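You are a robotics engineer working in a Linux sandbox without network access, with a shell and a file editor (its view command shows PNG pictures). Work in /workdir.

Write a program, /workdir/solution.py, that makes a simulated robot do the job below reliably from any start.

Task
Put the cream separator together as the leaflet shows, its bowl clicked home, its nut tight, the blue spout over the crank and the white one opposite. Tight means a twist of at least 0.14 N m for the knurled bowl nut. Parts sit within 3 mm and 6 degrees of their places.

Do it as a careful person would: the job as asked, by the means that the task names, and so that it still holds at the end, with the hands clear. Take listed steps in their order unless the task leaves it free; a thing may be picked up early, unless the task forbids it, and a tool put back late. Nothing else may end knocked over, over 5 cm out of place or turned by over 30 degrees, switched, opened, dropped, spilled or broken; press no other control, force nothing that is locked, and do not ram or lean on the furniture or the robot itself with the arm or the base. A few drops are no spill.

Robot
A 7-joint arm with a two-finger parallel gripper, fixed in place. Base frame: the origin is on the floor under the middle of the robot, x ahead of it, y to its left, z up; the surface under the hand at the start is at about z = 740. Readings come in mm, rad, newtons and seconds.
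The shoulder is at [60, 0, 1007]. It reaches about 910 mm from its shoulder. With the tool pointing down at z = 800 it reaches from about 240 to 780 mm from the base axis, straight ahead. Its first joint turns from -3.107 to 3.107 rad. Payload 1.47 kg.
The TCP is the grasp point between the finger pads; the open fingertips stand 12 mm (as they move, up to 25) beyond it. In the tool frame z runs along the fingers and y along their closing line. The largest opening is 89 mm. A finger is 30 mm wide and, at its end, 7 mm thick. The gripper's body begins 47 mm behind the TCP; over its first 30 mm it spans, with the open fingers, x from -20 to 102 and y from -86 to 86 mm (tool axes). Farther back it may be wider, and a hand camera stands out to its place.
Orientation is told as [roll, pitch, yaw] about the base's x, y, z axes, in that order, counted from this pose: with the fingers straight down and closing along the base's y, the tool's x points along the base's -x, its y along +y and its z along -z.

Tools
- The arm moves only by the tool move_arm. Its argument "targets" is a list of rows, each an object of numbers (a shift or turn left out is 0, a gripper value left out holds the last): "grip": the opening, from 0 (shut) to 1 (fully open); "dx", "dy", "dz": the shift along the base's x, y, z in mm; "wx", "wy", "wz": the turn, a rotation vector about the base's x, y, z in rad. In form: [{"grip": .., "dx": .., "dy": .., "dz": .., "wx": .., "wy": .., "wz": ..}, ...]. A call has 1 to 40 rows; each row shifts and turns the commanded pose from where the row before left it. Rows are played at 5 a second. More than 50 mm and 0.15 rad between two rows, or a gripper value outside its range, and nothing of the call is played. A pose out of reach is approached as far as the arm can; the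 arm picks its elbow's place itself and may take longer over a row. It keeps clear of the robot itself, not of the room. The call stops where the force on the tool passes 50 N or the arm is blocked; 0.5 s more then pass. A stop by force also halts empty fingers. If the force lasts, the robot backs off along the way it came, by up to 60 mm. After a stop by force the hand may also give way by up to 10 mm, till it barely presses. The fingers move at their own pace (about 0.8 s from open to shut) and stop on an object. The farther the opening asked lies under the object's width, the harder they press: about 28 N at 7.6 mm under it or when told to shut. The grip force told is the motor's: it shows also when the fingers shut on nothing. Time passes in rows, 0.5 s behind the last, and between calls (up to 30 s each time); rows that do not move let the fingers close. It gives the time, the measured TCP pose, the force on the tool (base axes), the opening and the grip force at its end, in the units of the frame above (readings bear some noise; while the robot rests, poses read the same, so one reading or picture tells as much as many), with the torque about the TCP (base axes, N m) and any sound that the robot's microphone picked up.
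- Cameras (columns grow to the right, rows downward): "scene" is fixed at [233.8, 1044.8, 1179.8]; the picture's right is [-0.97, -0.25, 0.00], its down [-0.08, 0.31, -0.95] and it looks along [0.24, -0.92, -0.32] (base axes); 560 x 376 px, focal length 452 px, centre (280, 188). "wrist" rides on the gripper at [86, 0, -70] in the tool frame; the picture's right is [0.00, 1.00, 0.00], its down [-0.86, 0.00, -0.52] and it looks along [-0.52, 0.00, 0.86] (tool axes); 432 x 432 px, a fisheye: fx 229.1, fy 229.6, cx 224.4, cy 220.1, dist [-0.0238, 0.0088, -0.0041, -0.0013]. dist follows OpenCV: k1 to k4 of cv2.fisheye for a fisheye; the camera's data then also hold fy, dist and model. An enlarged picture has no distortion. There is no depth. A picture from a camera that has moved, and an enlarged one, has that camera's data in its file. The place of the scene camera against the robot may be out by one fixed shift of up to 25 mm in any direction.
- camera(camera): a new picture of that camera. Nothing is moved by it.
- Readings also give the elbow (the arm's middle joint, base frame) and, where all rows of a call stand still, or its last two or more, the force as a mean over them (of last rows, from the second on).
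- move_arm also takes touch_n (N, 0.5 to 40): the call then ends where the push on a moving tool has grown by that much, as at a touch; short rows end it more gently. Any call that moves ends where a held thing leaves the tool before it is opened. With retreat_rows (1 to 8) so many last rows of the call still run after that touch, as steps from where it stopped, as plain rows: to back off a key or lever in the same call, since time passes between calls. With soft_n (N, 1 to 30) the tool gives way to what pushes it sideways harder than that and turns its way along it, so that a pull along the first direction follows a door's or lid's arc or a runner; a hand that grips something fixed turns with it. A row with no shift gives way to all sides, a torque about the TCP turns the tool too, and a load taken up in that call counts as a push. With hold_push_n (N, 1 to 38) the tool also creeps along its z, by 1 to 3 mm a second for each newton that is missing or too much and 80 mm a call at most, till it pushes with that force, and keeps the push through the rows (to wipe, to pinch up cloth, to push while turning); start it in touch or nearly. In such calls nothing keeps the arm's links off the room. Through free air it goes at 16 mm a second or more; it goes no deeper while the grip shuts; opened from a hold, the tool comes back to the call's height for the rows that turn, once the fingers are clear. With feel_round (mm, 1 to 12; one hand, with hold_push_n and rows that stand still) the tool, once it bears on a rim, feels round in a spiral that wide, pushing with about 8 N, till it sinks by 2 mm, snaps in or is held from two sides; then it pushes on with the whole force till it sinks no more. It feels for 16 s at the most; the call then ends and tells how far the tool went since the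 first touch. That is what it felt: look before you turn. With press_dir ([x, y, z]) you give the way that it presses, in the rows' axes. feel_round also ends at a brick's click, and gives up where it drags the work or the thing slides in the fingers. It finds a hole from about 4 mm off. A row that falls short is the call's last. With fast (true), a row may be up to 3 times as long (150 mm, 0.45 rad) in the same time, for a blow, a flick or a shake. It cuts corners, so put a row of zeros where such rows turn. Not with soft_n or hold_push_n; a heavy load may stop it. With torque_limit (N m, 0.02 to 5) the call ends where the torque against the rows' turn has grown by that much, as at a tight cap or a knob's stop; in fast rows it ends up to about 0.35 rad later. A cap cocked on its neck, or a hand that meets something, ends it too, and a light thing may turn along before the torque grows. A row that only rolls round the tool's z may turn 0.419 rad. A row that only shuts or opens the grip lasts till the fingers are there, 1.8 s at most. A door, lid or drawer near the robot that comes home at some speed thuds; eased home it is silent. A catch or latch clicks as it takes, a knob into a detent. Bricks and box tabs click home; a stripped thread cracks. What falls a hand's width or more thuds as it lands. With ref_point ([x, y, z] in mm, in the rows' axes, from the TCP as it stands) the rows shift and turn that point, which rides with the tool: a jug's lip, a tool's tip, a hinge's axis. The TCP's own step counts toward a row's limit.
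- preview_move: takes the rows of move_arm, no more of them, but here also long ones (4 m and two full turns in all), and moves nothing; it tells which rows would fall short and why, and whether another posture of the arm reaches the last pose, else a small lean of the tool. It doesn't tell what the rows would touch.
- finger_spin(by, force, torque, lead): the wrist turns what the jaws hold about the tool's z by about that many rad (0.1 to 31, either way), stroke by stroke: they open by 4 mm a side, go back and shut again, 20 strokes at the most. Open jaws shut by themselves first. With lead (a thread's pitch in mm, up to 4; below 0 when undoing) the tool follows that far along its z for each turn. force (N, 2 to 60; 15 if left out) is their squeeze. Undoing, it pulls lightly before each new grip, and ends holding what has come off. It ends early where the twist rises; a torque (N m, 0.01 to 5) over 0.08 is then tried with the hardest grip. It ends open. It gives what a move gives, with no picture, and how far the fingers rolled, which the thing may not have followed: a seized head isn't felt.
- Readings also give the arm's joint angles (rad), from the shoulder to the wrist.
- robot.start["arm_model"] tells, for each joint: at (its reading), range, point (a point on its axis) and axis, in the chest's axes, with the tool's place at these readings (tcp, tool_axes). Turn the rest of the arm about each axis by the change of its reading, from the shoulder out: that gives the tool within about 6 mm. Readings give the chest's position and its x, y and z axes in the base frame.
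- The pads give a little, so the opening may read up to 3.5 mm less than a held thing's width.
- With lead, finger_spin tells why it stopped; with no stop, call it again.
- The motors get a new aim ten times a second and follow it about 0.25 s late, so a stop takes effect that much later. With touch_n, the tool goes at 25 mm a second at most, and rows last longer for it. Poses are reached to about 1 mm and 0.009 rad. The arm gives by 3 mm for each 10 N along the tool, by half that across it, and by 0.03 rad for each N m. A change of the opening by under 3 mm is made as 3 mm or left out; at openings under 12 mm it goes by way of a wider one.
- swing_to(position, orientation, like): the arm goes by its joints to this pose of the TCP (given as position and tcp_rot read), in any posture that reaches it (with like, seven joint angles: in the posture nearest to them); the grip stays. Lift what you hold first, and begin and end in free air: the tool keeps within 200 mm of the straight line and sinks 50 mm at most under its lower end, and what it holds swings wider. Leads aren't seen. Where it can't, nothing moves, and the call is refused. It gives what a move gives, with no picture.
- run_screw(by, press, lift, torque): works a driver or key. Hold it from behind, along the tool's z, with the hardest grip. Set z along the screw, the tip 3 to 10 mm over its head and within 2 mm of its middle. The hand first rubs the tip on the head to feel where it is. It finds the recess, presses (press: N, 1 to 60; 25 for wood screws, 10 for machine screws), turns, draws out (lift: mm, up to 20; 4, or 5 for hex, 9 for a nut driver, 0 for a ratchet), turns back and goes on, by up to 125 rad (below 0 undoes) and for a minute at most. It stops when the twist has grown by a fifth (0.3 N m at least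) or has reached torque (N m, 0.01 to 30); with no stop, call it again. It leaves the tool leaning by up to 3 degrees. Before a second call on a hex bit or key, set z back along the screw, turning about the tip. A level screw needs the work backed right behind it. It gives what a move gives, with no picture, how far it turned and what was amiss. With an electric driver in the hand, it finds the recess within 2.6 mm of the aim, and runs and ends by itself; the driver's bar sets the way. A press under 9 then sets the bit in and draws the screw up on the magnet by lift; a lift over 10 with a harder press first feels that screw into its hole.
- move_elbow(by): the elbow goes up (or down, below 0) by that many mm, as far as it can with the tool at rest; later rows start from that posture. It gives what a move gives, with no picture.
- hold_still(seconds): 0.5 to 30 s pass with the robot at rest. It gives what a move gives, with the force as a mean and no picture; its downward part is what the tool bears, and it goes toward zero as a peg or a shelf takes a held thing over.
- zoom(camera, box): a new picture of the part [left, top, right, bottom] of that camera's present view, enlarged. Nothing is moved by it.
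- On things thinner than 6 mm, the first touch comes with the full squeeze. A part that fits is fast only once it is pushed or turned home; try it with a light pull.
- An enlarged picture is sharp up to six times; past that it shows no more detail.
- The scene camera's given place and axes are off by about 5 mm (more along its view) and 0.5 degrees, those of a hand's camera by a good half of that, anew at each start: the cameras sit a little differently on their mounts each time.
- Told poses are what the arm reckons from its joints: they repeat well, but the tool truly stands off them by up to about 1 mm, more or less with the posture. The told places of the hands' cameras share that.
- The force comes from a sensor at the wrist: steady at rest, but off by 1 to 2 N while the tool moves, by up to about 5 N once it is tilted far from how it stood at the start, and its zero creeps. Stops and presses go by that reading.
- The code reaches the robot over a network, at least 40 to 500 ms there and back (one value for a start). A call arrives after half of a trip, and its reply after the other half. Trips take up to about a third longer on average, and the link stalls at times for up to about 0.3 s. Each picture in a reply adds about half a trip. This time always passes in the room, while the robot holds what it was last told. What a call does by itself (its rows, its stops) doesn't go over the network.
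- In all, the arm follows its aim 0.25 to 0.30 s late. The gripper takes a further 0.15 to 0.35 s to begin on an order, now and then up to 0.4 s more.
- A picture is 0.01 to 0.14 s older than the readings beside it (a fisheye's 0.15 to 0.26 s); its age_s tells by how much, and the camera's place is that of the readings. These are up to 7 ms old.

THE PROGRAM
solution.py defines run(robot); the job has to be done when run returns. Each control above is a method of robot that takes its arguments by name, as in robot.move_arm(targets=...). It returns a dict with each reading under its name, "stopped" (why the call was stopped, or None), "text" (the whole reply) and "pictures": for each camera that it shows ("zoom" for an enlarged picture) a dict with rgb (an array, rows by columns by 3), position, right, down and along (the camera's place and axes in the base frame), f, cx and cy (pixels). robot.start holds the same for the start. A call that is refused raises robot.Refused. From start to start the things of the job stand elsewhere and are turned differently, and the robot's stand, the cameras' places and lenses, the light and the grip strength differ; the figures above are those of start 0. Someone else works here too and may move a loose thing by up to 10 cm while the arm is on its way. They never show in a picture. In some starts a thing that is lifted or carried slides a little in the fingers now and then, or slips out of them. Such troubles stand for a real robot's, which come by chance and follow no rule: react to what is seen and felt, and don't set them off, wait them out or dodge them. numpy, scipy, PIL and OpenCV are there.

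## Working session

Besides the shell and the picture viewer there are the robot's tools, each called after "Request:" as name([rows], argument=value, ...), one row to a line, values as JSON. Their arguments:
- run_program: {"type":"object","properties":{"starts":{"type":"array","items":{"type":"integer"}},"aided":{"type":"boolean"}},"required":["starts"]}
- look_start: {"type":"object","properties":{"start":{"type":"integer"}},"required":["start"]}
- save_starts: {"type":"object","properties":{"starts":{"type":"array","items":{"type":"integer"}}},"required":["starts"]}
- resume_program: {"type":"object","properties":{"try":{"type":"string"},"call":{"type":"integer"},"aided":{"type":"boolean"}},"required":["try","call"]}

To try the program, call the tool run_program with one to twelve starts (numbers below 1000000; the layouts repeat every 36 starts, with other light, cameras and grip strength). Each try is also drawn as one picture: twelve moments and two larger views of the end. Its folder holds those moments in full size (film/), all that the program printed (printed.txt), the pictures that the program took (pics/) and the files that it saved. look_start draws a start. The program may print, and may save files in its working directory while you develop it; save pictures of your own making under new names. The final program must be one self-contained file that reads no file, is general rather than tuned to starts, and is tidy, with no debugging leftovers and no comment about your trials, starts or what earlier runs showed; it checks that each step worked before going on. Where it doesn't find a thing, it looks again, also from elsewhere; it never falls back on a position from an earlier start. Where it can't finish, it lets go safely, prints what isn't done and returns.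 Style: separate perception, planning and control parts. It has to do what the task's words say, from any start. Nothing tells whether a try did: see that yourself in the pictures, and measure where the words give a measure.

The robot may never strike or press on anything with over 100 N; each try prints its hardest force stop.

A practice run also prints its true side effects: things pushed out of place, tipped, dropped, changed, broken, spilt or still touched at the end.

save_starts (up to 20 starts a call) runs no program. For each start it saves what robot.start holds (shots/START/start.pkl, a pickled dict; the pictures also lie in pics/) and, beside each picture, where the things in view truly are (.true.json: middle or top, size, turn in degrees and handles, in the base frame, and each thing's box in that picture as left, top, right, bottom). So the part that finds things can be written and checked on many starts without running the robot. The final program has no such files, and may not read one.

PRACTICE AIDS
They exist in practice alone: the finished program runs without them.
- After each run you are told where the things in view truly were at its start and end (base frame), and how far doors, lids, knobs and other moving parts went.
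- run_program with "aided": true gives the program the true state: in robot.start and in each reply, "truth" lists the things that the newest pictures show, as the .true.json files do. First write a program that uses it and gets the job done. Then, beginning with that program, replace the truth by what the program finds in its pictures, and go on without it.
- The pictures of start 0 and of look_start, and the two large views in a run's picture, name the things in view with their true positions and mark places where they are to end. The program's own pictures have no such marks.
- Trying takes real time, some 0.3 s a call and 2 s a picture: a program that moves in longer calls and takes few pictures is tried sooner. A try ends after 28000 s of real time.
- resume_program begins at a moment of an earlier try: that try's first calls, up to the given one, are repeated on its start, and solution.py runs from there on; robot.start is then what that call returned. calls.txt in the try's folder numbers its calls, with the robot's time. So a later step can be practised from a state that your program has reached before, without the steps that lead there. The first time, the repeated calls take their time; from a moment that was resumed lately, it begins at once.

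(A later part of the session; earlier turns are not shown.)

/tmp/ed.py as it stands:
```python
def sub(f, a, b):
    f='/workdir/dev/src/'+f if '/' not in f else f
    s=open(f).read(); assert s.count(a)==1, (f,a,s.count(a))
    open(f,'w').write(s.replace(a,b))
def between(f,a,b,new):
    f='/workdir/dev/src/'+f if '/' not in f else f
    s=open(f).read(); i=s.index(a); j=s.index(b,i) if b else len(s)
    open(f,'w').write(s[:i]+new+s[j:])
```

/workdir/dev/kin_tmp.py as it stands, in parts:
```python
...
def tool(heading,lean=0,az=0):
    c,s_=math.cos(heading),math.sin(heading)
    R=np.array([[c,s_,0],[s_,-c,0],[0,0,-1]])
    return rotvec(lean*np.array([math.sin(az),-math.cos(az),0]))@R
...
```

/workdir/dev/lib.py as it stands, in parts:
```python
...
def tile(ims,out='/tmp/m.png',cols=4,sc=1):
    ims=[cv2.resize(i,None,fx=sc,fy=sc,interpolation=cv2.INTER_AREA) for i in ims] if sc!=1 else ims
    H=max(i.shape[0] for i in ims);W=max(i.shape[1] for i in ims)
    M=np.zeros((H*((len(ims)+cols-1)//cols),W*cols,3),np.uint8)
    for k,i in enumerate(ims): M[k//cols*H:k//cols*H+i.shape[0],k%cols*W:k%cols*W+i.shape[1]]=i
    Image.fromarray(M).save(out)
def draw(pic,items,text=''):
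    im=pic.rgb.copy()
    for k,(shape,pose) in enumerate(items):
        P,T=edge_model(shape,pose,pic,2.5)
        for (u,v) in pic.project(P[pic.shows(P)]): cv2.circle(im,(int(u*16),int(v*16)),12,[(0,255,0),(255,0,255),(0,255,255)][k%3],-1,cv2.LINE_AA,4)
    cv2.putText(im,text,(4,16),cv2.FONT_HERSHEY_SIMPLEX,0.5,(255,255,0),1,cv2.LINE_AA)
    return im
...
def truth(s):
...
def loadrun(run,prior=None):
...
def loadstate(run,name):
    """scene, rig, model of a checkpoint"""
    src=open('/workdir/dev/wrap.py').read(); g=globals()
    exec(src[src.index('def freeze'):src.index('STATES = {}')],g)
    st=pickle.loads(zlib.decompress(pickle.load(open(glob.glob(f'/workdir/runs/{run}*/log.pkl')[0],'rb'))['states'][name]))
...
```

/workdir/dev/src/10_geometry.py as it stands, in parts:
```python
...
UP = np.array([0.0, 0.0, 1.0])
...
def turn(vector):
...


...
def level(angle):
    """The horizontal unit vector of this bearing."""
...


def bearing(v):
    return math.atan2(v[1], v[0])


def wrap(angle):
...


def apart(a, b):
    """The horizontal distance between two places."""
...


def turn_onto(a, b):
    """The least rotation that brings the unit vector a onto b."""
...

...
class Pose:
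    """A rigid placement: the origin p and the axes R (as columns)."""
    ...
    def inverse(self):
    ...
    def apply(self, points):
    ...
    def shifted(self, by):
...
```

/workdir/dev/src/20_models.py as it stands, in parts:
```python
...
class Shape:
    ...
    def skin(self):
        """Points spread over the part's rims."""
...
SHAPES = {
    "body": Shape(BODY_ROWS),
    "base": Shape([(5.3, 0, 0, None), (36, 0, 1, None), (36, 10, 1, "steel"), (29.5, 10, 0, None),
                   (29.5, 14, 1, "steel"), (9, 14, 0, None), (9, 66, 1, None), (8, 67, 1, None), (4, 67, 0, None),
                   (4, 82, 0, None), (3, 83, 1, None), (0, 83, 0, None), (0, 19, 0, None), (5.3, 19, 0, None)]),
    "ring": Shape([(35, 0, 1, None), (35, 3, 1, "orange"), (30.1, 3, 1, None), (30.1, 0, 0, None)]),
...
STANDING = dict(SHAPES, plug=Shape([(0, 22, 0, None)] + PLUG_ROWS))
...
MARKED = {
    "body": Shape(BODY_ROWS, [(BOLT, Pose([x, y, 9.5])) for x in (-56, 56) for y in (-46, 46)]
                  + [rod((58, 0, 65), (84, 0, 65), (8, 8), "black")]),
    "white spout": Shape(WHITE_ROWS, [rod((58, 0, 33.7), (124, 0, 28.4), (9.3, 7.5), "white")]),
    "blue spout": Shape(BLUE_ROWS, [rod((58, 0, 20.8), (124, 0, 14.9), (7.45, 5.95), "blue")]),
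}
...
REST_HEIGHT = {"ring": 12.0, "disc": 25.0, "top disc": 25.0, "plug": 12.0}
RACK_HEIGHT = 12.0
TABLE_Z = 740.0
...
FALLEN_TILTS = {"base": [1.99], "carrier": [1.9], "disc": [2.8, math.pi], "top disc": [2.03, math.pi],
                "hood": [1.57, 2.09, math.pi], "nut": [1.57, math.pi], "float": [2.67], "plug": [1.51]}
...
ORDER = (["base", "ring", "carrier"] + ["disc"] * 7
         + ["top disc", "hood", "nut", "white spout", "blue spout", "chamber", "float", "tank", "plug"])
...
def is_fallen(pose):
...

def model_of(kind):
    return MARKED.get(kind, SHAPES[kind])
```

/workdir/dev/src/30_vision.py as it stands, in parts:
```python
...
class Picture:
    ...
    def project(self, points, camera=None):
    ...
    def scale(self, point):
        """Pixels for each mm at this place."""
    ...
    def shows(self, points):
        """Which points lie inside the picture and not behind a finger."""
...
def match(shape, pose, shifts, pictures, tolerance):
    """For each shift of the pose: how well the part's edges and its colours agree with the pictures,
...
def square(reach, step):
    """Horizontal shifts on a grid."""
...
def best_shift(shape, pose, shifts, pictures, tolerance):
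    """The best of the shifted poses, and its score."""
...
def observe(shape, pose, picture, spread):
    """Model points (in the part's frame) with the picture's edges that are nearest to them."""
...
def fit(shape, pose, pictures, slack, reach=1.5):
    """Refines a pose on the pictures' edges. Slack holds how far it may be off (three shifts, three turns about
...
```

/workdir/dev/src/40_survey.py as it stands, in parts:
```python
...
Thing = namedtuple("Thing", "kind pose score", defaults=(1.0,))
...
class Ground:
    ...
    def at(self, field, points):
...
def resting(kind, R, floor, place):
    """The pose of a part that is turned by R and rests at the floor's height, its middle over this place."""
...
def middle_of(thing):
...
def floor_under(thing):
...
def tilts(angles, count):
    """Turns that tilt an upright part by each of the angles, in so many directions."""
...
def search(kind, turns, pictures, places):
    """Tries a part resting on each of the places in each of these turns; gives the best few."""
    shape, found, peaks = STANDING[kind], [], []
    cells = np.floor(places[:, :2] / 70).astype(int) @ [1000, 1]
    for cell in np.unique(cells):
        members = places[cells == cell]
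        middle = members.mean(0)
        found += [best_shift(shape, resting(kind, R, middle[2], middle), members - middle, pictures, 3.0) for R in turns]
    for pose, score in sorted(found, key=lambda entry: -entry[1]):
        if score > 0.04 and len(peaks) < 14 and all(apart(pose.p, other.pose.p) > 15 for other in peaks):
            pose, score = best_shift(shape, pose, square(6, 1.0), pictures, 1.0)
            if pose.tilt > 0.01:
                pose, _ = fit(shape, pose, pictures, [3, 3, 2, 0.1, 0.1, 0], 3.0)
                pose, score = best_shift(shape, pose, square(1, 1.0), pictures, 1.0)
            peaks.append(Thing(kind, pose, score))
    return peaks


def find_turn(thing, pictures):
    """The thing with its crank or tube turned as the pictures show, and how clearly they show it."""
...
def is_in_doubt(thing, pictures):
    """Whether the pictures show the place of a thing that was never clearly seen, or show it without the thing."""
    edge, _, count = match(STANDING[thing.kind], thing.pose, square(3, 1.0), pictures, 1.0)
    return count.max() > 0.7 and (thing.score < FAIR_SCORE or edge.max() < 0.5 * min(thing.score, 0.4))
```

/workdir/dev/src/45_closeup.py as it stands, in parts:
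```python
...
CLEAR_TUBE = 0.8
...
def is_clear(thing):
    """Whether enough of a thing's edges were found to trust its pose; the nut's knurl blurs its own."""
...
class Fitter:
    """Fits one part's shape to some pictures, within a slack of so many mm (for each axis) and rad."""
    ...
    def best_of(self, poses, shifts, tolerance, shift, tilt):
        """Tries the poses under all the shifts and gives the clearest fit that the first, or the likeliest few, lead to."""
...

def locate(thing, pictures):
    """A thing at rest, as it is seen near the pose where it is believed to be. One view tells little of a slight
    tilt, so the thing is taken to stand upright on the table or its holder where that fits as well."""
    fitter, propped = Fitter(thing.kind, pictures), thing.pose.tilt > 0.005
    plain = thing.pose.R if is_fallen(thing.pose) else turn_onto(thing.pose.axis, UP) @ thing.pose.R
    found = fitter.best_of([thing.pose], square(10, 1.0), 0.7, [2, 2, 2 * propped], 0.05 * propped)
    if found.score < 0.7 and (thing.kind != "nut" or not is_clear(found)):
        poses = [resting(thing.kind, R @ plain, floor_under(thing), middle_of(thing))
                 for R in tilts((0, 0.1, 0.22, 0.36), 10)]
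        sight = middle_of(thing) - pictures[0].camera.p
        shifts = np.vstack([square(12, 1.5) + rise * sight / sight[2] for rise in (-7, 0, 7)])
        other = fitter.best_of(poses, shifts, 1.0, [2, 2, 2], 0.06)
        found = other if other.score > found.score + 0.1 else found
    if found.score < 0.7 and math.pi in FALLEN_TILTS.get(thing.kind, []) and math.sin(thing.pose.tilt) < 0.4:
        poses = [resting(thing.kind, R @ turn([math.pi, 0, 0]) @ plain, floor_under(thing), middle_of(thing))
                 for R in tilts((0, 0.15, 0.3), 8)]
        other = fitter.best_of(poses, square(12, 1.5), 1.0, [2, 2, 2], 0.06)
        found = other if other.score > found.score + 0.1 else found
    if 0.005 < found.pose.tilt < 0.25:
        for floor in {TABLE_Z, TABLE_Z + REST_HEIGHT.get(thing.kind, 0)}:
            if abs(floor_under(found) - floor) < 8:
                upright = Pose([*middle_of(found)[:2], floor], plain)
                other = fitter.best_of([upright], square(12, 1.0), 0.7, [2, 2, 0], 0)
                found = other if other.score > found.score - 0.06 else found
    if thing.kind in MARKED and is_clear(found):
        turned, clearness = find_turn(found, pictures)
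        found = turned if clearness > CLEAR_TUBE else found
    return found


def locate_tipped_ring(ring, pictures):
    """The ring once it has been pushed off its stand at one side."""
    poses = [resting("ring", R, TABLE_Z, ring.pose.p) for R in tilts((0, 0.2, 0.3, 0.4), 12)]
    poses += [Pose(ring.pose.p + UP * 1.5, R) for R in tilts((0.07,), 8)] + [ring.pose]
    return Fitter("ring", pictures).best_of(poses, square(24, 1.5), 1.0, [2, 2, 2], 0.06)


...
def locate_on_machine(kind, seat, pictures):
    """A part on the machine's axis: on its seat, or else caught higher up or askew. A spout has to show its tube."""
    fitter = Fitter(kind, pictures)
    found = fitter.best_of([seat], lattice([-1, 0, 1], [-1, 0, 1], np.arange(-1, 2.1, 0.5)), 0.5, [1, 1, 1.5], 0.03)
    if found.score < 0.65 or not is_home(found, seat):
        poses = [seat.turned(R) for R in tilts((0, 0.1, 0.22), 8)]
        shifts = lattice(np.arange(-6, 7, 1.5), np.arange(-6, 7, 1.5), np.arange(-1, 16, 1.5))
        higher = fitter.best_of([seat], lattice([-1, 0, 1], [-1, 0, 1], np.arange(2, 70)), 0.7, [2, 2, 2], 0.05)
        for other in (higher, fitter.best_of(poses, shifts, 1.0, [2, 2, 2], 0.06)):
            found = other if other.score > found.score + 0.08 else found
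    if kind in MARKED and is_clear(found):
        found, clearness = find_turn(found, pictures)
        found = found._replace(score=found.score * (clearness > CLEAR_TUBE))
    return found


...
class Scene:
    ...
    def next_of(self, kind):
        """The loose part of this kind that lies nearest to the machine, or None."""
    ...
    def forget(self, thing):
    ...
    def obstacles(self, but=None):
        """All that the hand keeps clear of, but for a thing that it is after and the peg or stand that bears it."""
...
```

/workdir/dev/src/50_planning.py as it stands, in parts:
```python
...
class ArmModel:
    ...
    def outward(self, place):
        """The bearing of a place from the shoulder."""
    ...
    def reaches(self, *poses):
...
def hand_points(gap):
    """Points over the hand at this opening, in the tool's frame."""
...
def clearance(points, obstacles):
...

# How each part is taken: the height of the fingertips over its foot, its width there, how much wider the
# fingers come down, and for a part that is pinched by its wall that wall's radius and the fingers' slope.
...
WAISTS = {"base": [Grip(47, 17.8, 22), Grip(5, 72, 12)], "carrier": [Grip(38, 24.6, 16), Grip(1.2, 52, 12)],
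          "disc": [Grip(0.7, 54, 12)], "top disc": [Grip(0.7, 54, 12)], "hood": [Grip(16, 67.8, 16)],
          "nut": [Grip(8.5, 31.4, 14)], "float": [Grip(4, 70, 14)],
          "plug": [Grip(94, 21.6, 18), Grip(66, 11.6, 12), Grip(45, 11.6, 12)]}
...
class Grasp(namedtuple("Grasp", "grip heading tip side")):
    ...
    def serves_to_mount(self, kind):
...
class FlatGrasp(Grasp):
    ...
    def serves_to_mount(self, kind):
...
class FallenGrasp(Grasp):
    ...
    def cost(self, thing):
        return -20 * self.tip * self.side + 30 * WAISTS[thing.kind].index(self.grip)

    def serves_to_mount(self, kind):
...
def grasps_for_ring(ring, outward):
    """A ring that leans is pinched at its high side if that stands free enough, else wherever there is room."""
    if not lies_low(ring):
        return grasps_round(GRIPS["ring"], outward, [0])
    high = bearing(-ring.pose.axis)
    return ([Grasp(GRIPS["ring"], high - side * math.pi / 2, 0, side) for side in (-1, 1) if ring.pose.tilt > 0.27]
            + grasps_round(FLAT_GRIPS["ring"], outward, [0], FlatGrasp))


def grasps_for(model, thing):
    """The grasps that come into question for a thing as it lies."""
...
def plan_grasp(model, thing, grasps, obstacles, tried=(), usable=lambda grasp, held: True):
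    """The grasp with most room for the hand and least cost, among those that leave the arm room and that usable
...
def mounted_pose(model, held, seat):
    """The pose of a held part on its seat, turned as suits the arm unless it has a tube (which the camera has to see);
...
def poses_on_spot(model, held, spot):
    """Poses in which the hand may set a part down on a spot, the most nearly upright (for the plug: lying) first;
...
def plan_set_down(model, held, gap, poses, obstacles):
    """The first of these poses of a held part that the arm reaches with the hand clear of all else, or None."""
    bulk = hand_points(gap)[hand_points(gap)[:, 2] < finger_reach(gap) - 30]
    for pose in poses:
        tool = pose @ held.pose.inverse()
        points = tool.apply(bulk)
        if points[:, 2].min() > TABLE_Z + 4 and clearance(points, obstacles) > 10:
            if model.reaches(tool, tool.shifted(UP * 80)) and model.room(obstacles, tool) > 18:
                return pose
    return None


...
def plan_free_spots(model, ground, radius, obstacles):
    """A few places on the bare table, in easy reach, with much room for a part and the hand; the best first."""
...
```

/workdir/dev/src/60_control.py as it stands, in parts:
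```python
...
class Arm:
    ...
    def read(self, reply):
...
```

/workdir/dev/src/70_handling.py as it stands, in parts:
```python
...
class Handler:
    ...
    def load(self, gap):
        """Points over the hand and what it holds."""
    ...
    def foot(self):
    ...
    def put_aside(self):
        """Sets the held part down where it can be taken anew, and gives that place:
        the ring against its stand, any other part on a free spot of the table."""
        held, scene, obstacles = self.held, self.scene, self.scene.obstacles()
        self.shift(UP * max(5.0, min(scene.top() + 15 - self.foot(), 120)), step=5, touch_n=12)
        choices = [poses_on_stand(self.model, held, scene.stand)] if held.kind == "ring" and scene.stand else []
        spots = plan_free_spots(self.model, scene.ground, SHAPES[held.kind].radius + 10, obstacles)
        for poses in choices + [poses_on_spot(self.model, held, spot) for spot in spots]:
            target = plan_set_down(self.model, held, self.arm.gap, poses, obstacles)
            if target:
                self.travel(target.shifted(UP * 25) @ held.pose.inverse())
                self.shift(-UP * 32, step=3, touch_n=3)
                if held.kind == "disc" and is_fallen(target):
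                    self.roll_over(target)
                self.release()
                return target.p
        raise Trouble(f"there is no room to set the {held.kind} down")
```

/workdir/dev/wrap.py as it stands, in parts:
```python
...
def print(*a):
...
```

View /tmp/m.png

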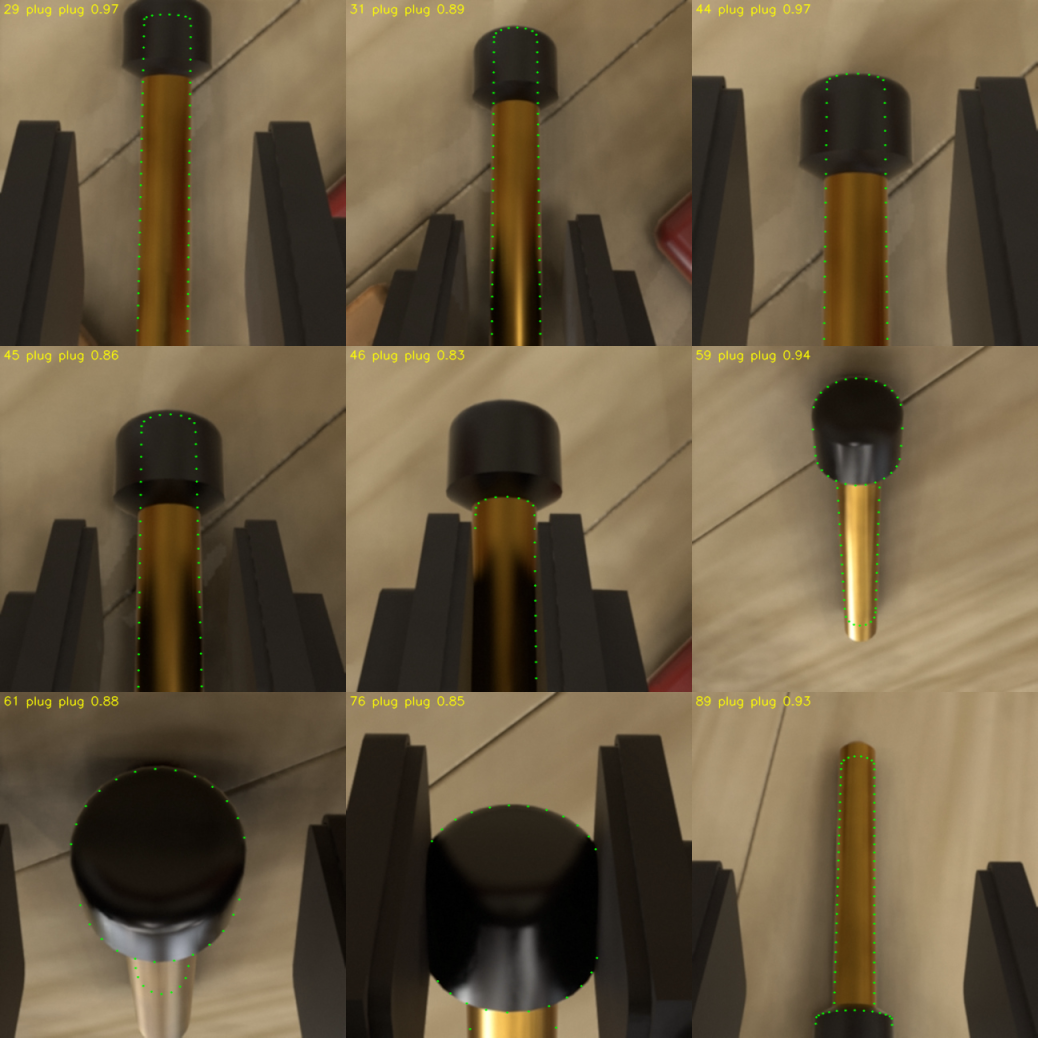

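```bash
cd /workdir; cp -r dev/src /tmp/src_bak_070; cat dev/ed.py; cat > /tmp/e1.py <<'E'
exec(open('/workdir/dev/ed.py').read())
sub('20_models','''def model_of(kind):
    return MARKED.get(kind, SHAPES[kind])''','''def model_of(kind):
    return MARKED.get(kind, SHAPES[kind])


def shape_at_rest(kind, pose):
    return (SHAPES if is_fallen(pose) else STANDING)[kind]''')
sub('40_survey','''    shape, found, peaks = STANDING[kind], [], []''','''    shape, found, peaks = shape_at_rest(kind, Pose([0, 0, 0], turns[0])), [], []''')
sub('40_survey','''match(STANDING[thing.kind], thing.pose, square(3, 1.0), pictures, 1.0)''','''match(shape_at_rest(thing.kind, thing.pose), thing.pose, square(3, 1.0), pictures, 1.0)''')
E
grep -n "def sub" -A8 dev/ed.py
```

```text
def sub(f, a, b):
    f='/workdir/dev/src/'+f if '/' not in f else f
    s=open(f).read(); assert s.count(a)==1, (f,a,s.count(a))
    open(f,'w').write(s.replace(a,b))
def between(f,a,b,new):
    f='/workdir/dev/src/'+f if '/' not in f else f
    s=open(f).read(); i=s.index(a); j=s.index(b,i) if b else len(s)
    open(f,'w').write(s[:i]+new+s[j:])
1:def sub(f, a, b):
2-    f='/workdir/dev/src/'+f if '/' not in f else f
3-    s=open(f).read(); assert s.count(a)==1, (f,a,s.count(a))
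4-    open(f,'w').write(s.replace(a,b))
5-def between(f,a,b,new):
6-    f='/workdir/dev/src/'+f if '/' not in f else f
7-    s=open(f).read(); i=s.index(a); j=s.index(b,i) if b else len(s)
8-    open(f,'w').write(s[:i]+new+s[j:])
```

```bash
cd /workdir; cat > /tmp/e1.py <<'E'
exec(open('/workdir/dev/ed.py').read())
sub('20_models.py','''def model_of(kind):
    return MARKED.get(kind, SHAPES[kind])''','''def model_of(kind):
    return MARKED.get(kind, SHAPES[kind])


def shapes_at(pose):
    """The shapes that show of things at rest in such a pose."""
    return SHAPES if is_fallen(pose) else STANDING''')
sub('40_survey.py','''    shape, found, peaks = STANDING[kind], [], []''','''    shape, found, peaks = shapes_at(Pose([0, 0, 0], turns[0]))[kind], [], []''')
sub('40_survey.py','''match(STANDING[thing.kind], thing.pose, square(3, 1.0), pictures, 1.0)''','''match(shapes_at(thing.pose)[thing.kind], thing.pose, square(3, 1.0), pictures, 1.0)''')
between('45_closeup.py','def locate(thing, pictures):','def locate_tipped_ring','''def better(found, other, margin):
    """The other find if it is clearer by more than the margin, else the first."""
    return other if other.score > found.score + margin else found


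def stood_upright(found, plain, fitter):
    """A thing that seems to lean a little, set upright (turned as plain) on the table or its holder if that fits as well."""
    for floor in {TABLE_Z, TABLE_Z + REST_HEIGHT.get(found.kind, 0)}:
        if abs(floor_under(found) - floor) < 8:
            upright = Pose([*middle_of(found)[:2], floor], plain)
            found = better(found, fitter.best_of([upright], square(12, 1.0), 0.7, [2, 2, 0], 0), -0.06)
    return found


def laid_down(found, floor, fitter):
    """A fallen thing, laid as it rests on a level top (the table or the rack, by this height) if that fits as well."""
    floor = TABLE_Z + RACK_HEIGHT * (floor > TABLE_Z + RACK_HEIGHT / 2)
    for tilt in FALLEN_TILTS.get(found.kind, []):
        if abs(tilt - found.pose.tilt) < 0.2 and abs(floor_under(found) - floor) < 16:
            R = turn(UP * bearing(found.pose.axis)) @ turn([0, tilt, 0])
            pose = resting(found.kind, R, floor, middle_of(found))
            pose, _ = best_shift(fitter.shape, pose, square(14, 1.0), fitter.pictures, 1.0)
            other = Thing(found.kind, *fit(fitter.shape, pose, fitter.pictures, [2, 2, 0, 0.05, 0, 0], 3.0))
            found = better(found, other, -0.06)
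    return found


def locate(thing, pictures):
    """A thing at rest, as it is seen near the pose where it is believed to be, or else leaning or turned over there.
    One view tells little of a slight tilt or of depth, so the thing's natural way of resting is preferred."""
    fitter, propped = Fitter(thing.kind, pictures, shapes_at(thing.pose)), thing.pose.tilt > 0.005
    plain = thing.pose.R if is_fallen(thing.pose) else turn_onto(thing.pose.axis, UP) @ thing.pose.R
    floor, middle = floor_under(thing), middle_of(thing)
    found = fitter.best_of([thing.pose], square(10, 1.0), 0.7, [2, 2, 2 * propped], 0.05 * propped)
    if found.score < 0.7 and (thing.kind != "nut" or not is_clear(found)):
        poses = [resting(thing.kind, R @ plain, floor, middle) for R in tilts((0, 0.1, 0.22, 0.36), 10)]
        sight = middle - pictures[0].camera.p
        shifts = np.vstack([square(12, 1.5) + rise * sight / sight[2] for rise in (-7, 0, 7)])
        found = better(found, fitter.best_of(poses, shifts, 1.0, [2, 2, 2], 0.06), 0.1)
    if found.score < 0.7 and math.pi in FALLEN_TILTS.get(thing.kind, []) and math.sin(thing.pose.tilt) < 0.4:
        poses = [resting(thing.kind, R @ turn([math.pi, 0, 0]) @ plain, floor, middle) for R in tilts((0, 0.15, 0.3), 8)]
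        found = better(found, fitter.best_of(poses, square(12, 1.5), 1.0, [2, 2, 2], 0.06), 0.1)
    if 0.005 < found.pose.tilt < 0.25:
        found = stood_upright(found, plain, fitter)
    elif is_fallen(found.pose):
        found = laid_down(found, floor, fitter)
    if thing.kind in MARKED and is_clear(found):
        turned, clearness = find_turn(found, pictures)
        found = turned if clearness > CLEAR_TUBE else found
    return found


''')
sub('45_closeup.py','''            found = other if other.score > found.score + 0.08 else found''','''            found = better(found, other, 0.08)''')
sub('50_planning.py','''# How each part is taken:''','''def passes_stack(model, pose, gap, obstacles):
    """Whether the hand and the arm get past the parts on the machine, on the way straight up from a pose."""
    stack = [(solid, at) for solid, at in obstacles if at.p[2] > TABLE_Z + 100]
    way = [pose.shifted(UP * rise) for rise in range(0, 330, 15)]
    room = clearance(np.vstack([at.apply(hand_points(gap)) for at in way]), stack)
    return room > 8 and model.room(stack, *way[::4]) > 10


# How each part is taken:''')
sub('50_planning.py','''                return grasp
    return None''','''                if passes_stack(model, poses[1], grasp.opening, obstacles):
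                    return grasp
    return None''')
sub('50_planning.py','''            if model.reaches(tool, tool.shifted(UP * 80)) and model.room(obstacles, tool) > 18:
                return pose''','''            if model.reaches(tool, tool.shifted(UP * 80)) and model.room(obstacles, tool) > 18:
                if passes_stack(model, tool, gap, obstacles):
                    return pose''')
sub('50_planning.py','''        return -20 * self.tip * self.side + 30 * WAISTS[thing.kind].index(self.grip)
''','''        """The plug cannot be stood on the table; it is laid foot outward, which takes the camera at its foot."""
        return (-20 * self.tip * self.side + 30 * WAISTS[thing.kind].index(self.grip)
                + 25 * (thing.kind == "plug" and self.side < 0))
''')
sub('70_handling.py','''if held.kind == "disc" and is_fallen(target):''','''if held.kind in ("disc", "top disc") and is_fallen(target):''')
E
python3 /tmp/e1.py; cat > /tmp/t2.py <<'E'
exec(open('/workdir/dev/lib.py').read())
rig,pics=loadrun('070_start55')
for i in (2,5,59,60,61,74,75,89,102):
    p=pics[i]; (_,kind),P,R,share,wp,wR=p.items[0]
    t=time.time(); r=locate(Thing(kind,Pose(wp,wR)),[p])
    print(i,P,'%.2f'%share,'->',r.pose.p,'%.1f %.1f %.2f'%(math.degrees(r.pose.tilt),math.degrees(bearing(r.pose.axis)),r.score),'%.1fs'%(time.time()-t))
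E
python3 /tmp/t2.py
```

```text
2 [621.33 131.78 733.35] 0.60 -> [621.47 131.74 732.58] 82.6 -41.7 0.62 0.7s
5 [621.03 131.69 733.95] 0.62 -> [620.96 131.75 734.52] 82.9 -41.7 0.62 0.9s
59 [ 438.02 -304.38  737.84] 0.94 -> [ 437.69 -304.27  745.06] 87.1 -39.2 0.86 0.3s
60 [ 437.79 -304.7   739.2 ] 0.94 -> [ 438.31 -305.25  745.67] 86.5 -39.2 0.80 0.2s
61 [ 441.77 -307.25  736.26] 0.88 -> [ 437.6  -304.63  745.67] 86.5 -38.9 0.70 0.6s
74 [ 438.07 -304.62  739.28] 0.95 -> [ 438.   -304.49  739.1 ] 84.1 -39.2 0.95 0.2s
75 [ 438.42 -304.78  739.27] 0.82 -> [ 438.42 -304.77  739.29] 83.1 -39.2 0.82 0.2s
89 [ 476.69 -380.63  734.41] 0.93 -> [ 476.63 -379.63  745.67] 86.5 98.4 0.78 0.3s
102 [ 463.06 -291.91  745.13] 0.62 -> [ 462.79 -289.52  748.39] 95.0 -81.4 0.66 0.6s
```

```bash
cd /workdir; cat > /tmp/t3.py <<'E'
exec(open('/workdir/dev/lib.py').read())
print([t for n,c,t in truth(0) if n=='plug'])
rig,pics=loadrun('070_start55')
use=[pics[i] for i in (59,60,61,74,75)]
R=turn(UP*math.radians(-39.2))@turn([0,1.51,0]); pose=Pose([438,-304.6,745.7],R)
more=[p for p in pics[47:59]+pics[62:74] if p.shows(pose.apply([[0,0,0],[0,0,100]])).all()]
print(len(more))
pose2,s=fit(SHAPES['plug'],pose,use+more,[3,3,3,.05,.05,0],2.0); print(pose2.p,math.degrees(pose2.tilt),s, pose2.apply([0,0,94]))
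ims=[]
for p in use+more[:4]:
    im=draw(p,[(SHAPES['plug'],pose)]); uv=p.project(pose.apply(SHAPES['plug'].skin())); a=np.maximum(uv.min(0)-25,0).astype(int); b=(uv.max(0)+25).astype(int)
    im=im[a[1]:b[1],a[0]:b[0]]; k=430/max(im.shape[:2]); ims.append(cv2.resize(im,None,fx=k,fy=k))
tile(ims,cols=5)
E
python3 /tmp/t3.py
```

```text
[]
10
[ 438.28 -305.28  746.06] 86.6962116973012 0.7212246770721262 [ 511.19 -364.37  751.48]
```

View /tmp/m.png

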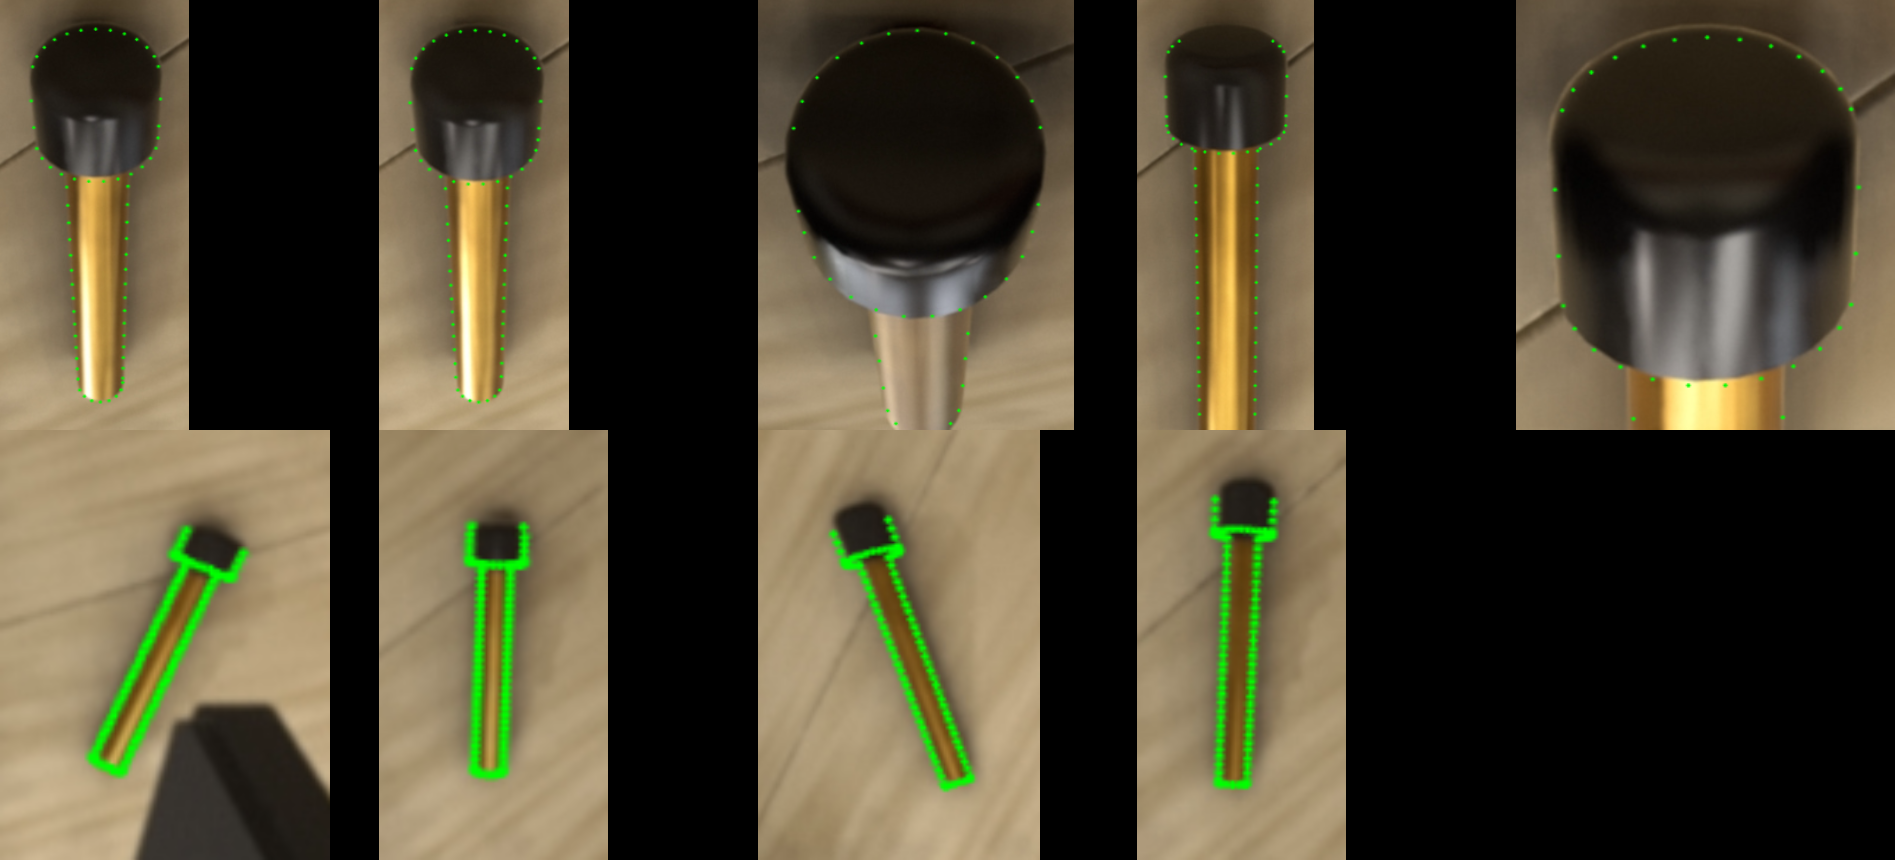

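```bash
cd /workdir; cat > /tmp/t3.py <<'E'
exec(open('/workdir/dev/lib.py').read())
rig,pics=loadrun('070_start55')
pose=Pose([438.28,-305.28,746.06],turn(UP*math.radians(-39.1))@turn([0,1.513,0]))
for i in (59,60,74,75):
    p=pics[i]
    po,s=fit(SHAPES['plug'],pose,[p],[2,2,0,.02,0,0],1.5)
    local,found,normal,w=observe(SHAPES['plug'],po,p,4)
    pts=po.apply(local); uv=p.project(pts); ax=p.project(po.apply(local*[0,0,1]))
    out=np.sign(((uv-ax)*normal).sum(1)); r=((found-uv)*normal).sum(1)*out/np.array([p.scale(q) for q in pts])
    print(i,'%.2f'%s,po.p)
    for z0,z1 in ((3,20),(20,40),(40,60),(60,75),(75,87),(89.5,100)):
        m=(local[:,2]>z0)&(local[:,2]<z1)
        if m.any(): print('   ',z0,z1,m.sum(),'%.2f'%np.mean(r[m]),end=';')
    print()
E
python3 /tmp/t3.py; python3 - <<'E'
import json,glob
for f in glob.glob('/workdir/shots/0/pics/*.true.json'):
    for t in json.load(open(f))['things']:
        if 'plug' in t['name'] or 'tap' in t['name']: print(t)
E
```

```text
59 0.77 [ 438.79 -305.21  746.06]
    3 20 10 0.02;    20 40 14 -0.25;    40 60 14 -0.27;    60 75 10 -0.29;    75 87 2 -0.18;    89.5 100 8 -0.25;
60 0.81 [ 438.37 -305.31  746.06]
    3 20 10 0.01;    20 40 14 -0.25;    40 60 12 -0.21;    60 75 10 -0.25;    75 87 2 -0.21;    89.5 100 6 -0.23;
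74 0.82 [ 438.58 -304.96  746.06]
    3 20 3 -0.21;    20 40 14 -0.18;    40 60 16 -0.16;    60 75 10 -0.15;    75 87 6 -0.14;    89.5 100 10 -0.21;
75 0.68 [ 438.43 -304.88  746.06]
    60 75 2 -0.04;    75 87 2 -0.08;    89.5 100 6 -0.19;
```

```bash
cd /workdir; cat > /tmp/e1.py <<'E'
exec(open('/workdir/dev/ed.py').read())
sub('45_closeup.py','''            found = better(found, other, -0.06)
    return found


def locate(''','''            found = better(found, other, -0.22 if found.kind == "plug" and is_clear(other) else -0.06)
    return found


def locate(''')
sub('45_closeup.py','''    """A fallen thing, laid as it rests on a level top (the table or the rack, by this height) if that fits as well."""''',
'''    """A fallen thing, laid as it rests on a level top (the table or the rack, by this height) if that fits as well.
    The slender plug shows least of its depth."""''')
E
python3 /tmp/e1.py; python3 /tmp/t2.py
cat > dev/t_plug.py <<'E'
"""Monte Carlo: a lying plug anywhere: grasp, and how many put-asides till it can be mounted"""
exec(open('/workdir/dev/lib.py').read())
import sys
rng=np.random.default_rng(int(sys.argv[1]))
runs='056_start0 058_start37 058_start38 058_start39 058_start40 058_start41 058_start42 058_start43 062_start44 062_start45 062_start46 062_start47 062_start48 062_start49 056_start14 056_start15 056_start16 058_start17 058_start18 058_start19'.split()
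for it in range(int(sys.argv[2])):
    run=runs[rng.integers(20)]; scene,rig,model=loadstate(run,'ready'); kind='plug'
    for k in ORDER[:-1]:
        seat=scene.seat(k); scene.forget(scene.next_of(k)); scene.mounted.append(Thing(k,seat))
    th=scene.next_of(kind); scene.forget(th); obs=scene.obstacles()
    for _ in range(200):
        s=rng.uniform(0,1); p=th.pose.p*s+(1-s)*scene.machine.p+rng.uniform(0,120)*level(rng.uniform(0,7))
        t2=th._replace(pose=resting('plug',turn(UP*rng.uniform(0,7))@turn([0,1.51,0]),TABLE_Z,p))
        pts=t2.pose.apply(model_of(kind).skin())
        if clearance(pts,obs[:-1])>3 and clearance(pts,obs[-1:])>0: break
    else: continue
    seat=scene.seat(kind); out=[]; t=time.time()
    for step in range(5):
        g=plan_grasp(model,t2,grasps_for(model,t2),obs)
        if g is None: out.append('NONE'); break
        out.append('w%d tip %.2f side %d rel %.1f'%(g.grip.tips,g.tip*g.side,g.side,wrap(g.heading-model.outward(t2.pose.p))))
        held=Thing(kind,g.pose(t2).inverse()@t2.pose)
        if mounted_pose(model,held,seat) and g.serves_to_mount(kind): out.append('MOUNT'); break
        for spot in plan_free_spots(model,scene.ground,SHAPES[kind].radius+10,obs):
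            target=plan_set_down(model,held,g.grip.width,poses_on_spot(model,held,spot),obs)
            if target: break
        else: out.append('NOSPOT'); break
        t2=Thing(kind,resting('plug',turn(UP*bearing(target.axis))@turn([0,1.51,0]),TABLE_Z,middle_of(Thing(kind,target))))
        out.append('-> tilt %.2f foot rel %.1f r %d'%(target.tilt,wrap(bearing(-target.axis)-model.outward(target.p)),apart(target.p,model.shoulder)))
    print(run,(p-scene.machine.p)[:2].astype(int),' | '.join(out),'%.0fs'%(time.time()-t),flush=True)
E
python3 dev/t_plug.py 1 16 > /tmp/a.txt & python3 dev/t_plug.py 2 16 > /tmp/b.txt; wait; cat /tmp/a.txt /tmp/b.txt
```

```text
2 [621.33 131.78 733.35] 0.60 -> [619.06 132.73 745.67] 86.5 -41.2 0.55 0.7s
5 [621.03 131.69 733.95] 0.62 -> [620.96 131.75 734.52] 82.9 -41.7 0.62 1.0s
59 [ 438.02 -304.38  737.84] 0.94 -> [ 438.71 -305.15  745.67] 86.5 -39.2 0.78 0.3s
60 [ 437.79 -304.7   739.2 ] 0.94 -> [ 438.31 -305.25  745.67] 86.5 -39.2 0.80 0.2s
61 [ 441.77 -307.25  736.26] 0.88 -> [ 437.6  -304.63  745.67] 86.5 -38.9 0.70 0.5s
74 [ 438.07 -304.62  739.28] 0.95 -> [ 438.54 -304.98  745.67] 86.5 -39.2 0.84 0.2s
75 [ 438.42 -304.78  739.27] 0.82 -> [ 438.41 -304.79  745.67] 86.5 -39.2 0.70 0.2s
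89 [ 476.69 -380.63  734.41] 0.93 -> [ 476.63 -379.63  745.67] 86.5 98.4 0.78 0.3s
102 [ 463.06 -291.91  745.13] 0.62 -> [ 462.24 -287.36  745.67] 86.5 -81.2 0.58 0.6s
062_start45 [81 66] w94 tip 0.72 side 1 rel -2.0 | MOUNT 2s
062_start46 [95 96] w66 tip -0.54 side 1 rel 1.4 | -> tilt 1.49 foot rel 0.0 r 572 | w94 tip 0.90 side 1 rel 0.0 | MOUNT 3s
062_start45 [ 44 104] NONE 2s
058_start18 [-80  78] w45 tip -0.90 side -1 rel 0.5 | -> tilt 1.53 foot rel -0.7 r 560 | w94 tip 0.54 side 1 rel -0.7 | -> tilt 1.49 foot rel 0.0 r 572 | w94 tip 0.90 side 1 rel 0.0 | MOUNT 6s
056_start0 [-80  51] NONE 5s
062_start48 [ 91 115] w66 tip -0.36 side 1 rel 0.4 | -> tilt 1.51 foot rel 0.0 r 572 | w94 tip 0.90 side 1 rel 0.0 | MOUNT 3s
056_start16 [120 107] w66 tip -0.81 side -1 rel -1.0 | -> tilt 1.52 foot rel -0.7 r 560 | w94 tip 0.90 side 1 rel -0.7 | MOUNT 3s
062_start48 [-85  79] w45 tip -0.90 side -1 rel 0.6 | -> tilt 1.53 foot rel -0.7 r 560 | w94 tip 0.90 side 1 rel -0.7 | MOUNT 5s
058_start17 [139 145] w94 tip -0.36 side 1 rel 1.3 | -> tilt 1.51 foot rel 0.0 r 572 | w94 tip 0.90 side 1 rel -0.0 | MOUNT 2s
058_start18 [125  25] NONE 2s
062_start45 [119 142] w94 tip -0.54 side 1 rel 1.0 | -> tilt 1.49 foot rel 0.0 r 573 | w94 tip 0.90 side 1 rel 0.0 | MOUNT 2s
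058_start37 [159 142] w94 tip 0.18 side 1 rel -2.6 | -> tilt 1.49 foot rel 0.0 r 572 | w94 tip 0.90 side 1 rel 0.0 | MOUNT 3s
058_start42 [140 126] w94 tip -0.45 side 1 rel 1.7 | -> tilt 1.52 foot rel 0.0 r 573 | w94 tip 0.90 side 1 rel 0.0 | MOUNT 3s
058_start43 [50 99] NONE 2s
062_start47 [77 75] NONE 2s
056_start15 [175 137] NONE 2s
056_start16 [-115   10] w94 tip 0.90 side 1 rel -1.0 | MOUNT 2s
058_start41 [  5 129] NONE 3s
062_start45 [71 80] NONE 2s
058_start19 [89 38] NONE 3s
062_start46 [98 45] NONE 2s
058_start41 [127 106] w94 tip 0.63 side 1 rel -0.9 | -> tilt 1.52 foot rel 0.0 r 573 | w94 tip 0.90 side 1 rel 0.0 | MOUNT 3s
056_start16 [66 72] NONE 2s
062_start48 [108 104] w45 tip -0.36 side 1 rel 0.5 | -> tilt 1.51 foot rel 0.0 r 572 | w94 tip 0.90 side 1 rel 0.0 | MOUNT 3s
056_start0 [110 103] NONE 2s
062_start49 [107  83] NONE 2s
062_start48 [ 69 -43] NONE 2s
062_start46 [144  82] w94 tip 0.45 side 1 rel -1.4 | -> tilt 1.50 foot rel 0.0 r 572 | w94 tip 0.90 side 1 rel 0.0 | MOUNT 2s
062_start47 [96 81] w45 tip 0.45 side -1 rel 1.3 | -> tilt 1.50 foot rel -0.7 r 562 | w94 tip 0.90 side 1 rel -0.7 | MOUNT 3s
058_start18 [124  76] w66 tip -0.72 side -1 rel -1.2 | -> tilt 1.51 foot rel -0.7 r 560 | w94 tip 0.54 side 1 rel -0.7 | -> tilt 1.49 foot rel 0.0 r 572 | w94 tip 0.90 side 1 rel 0.0 | MOUNT 4s
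062_start44 [ 89 -25] NONE 1s
062_start44 [152 150] NONE 2s
```

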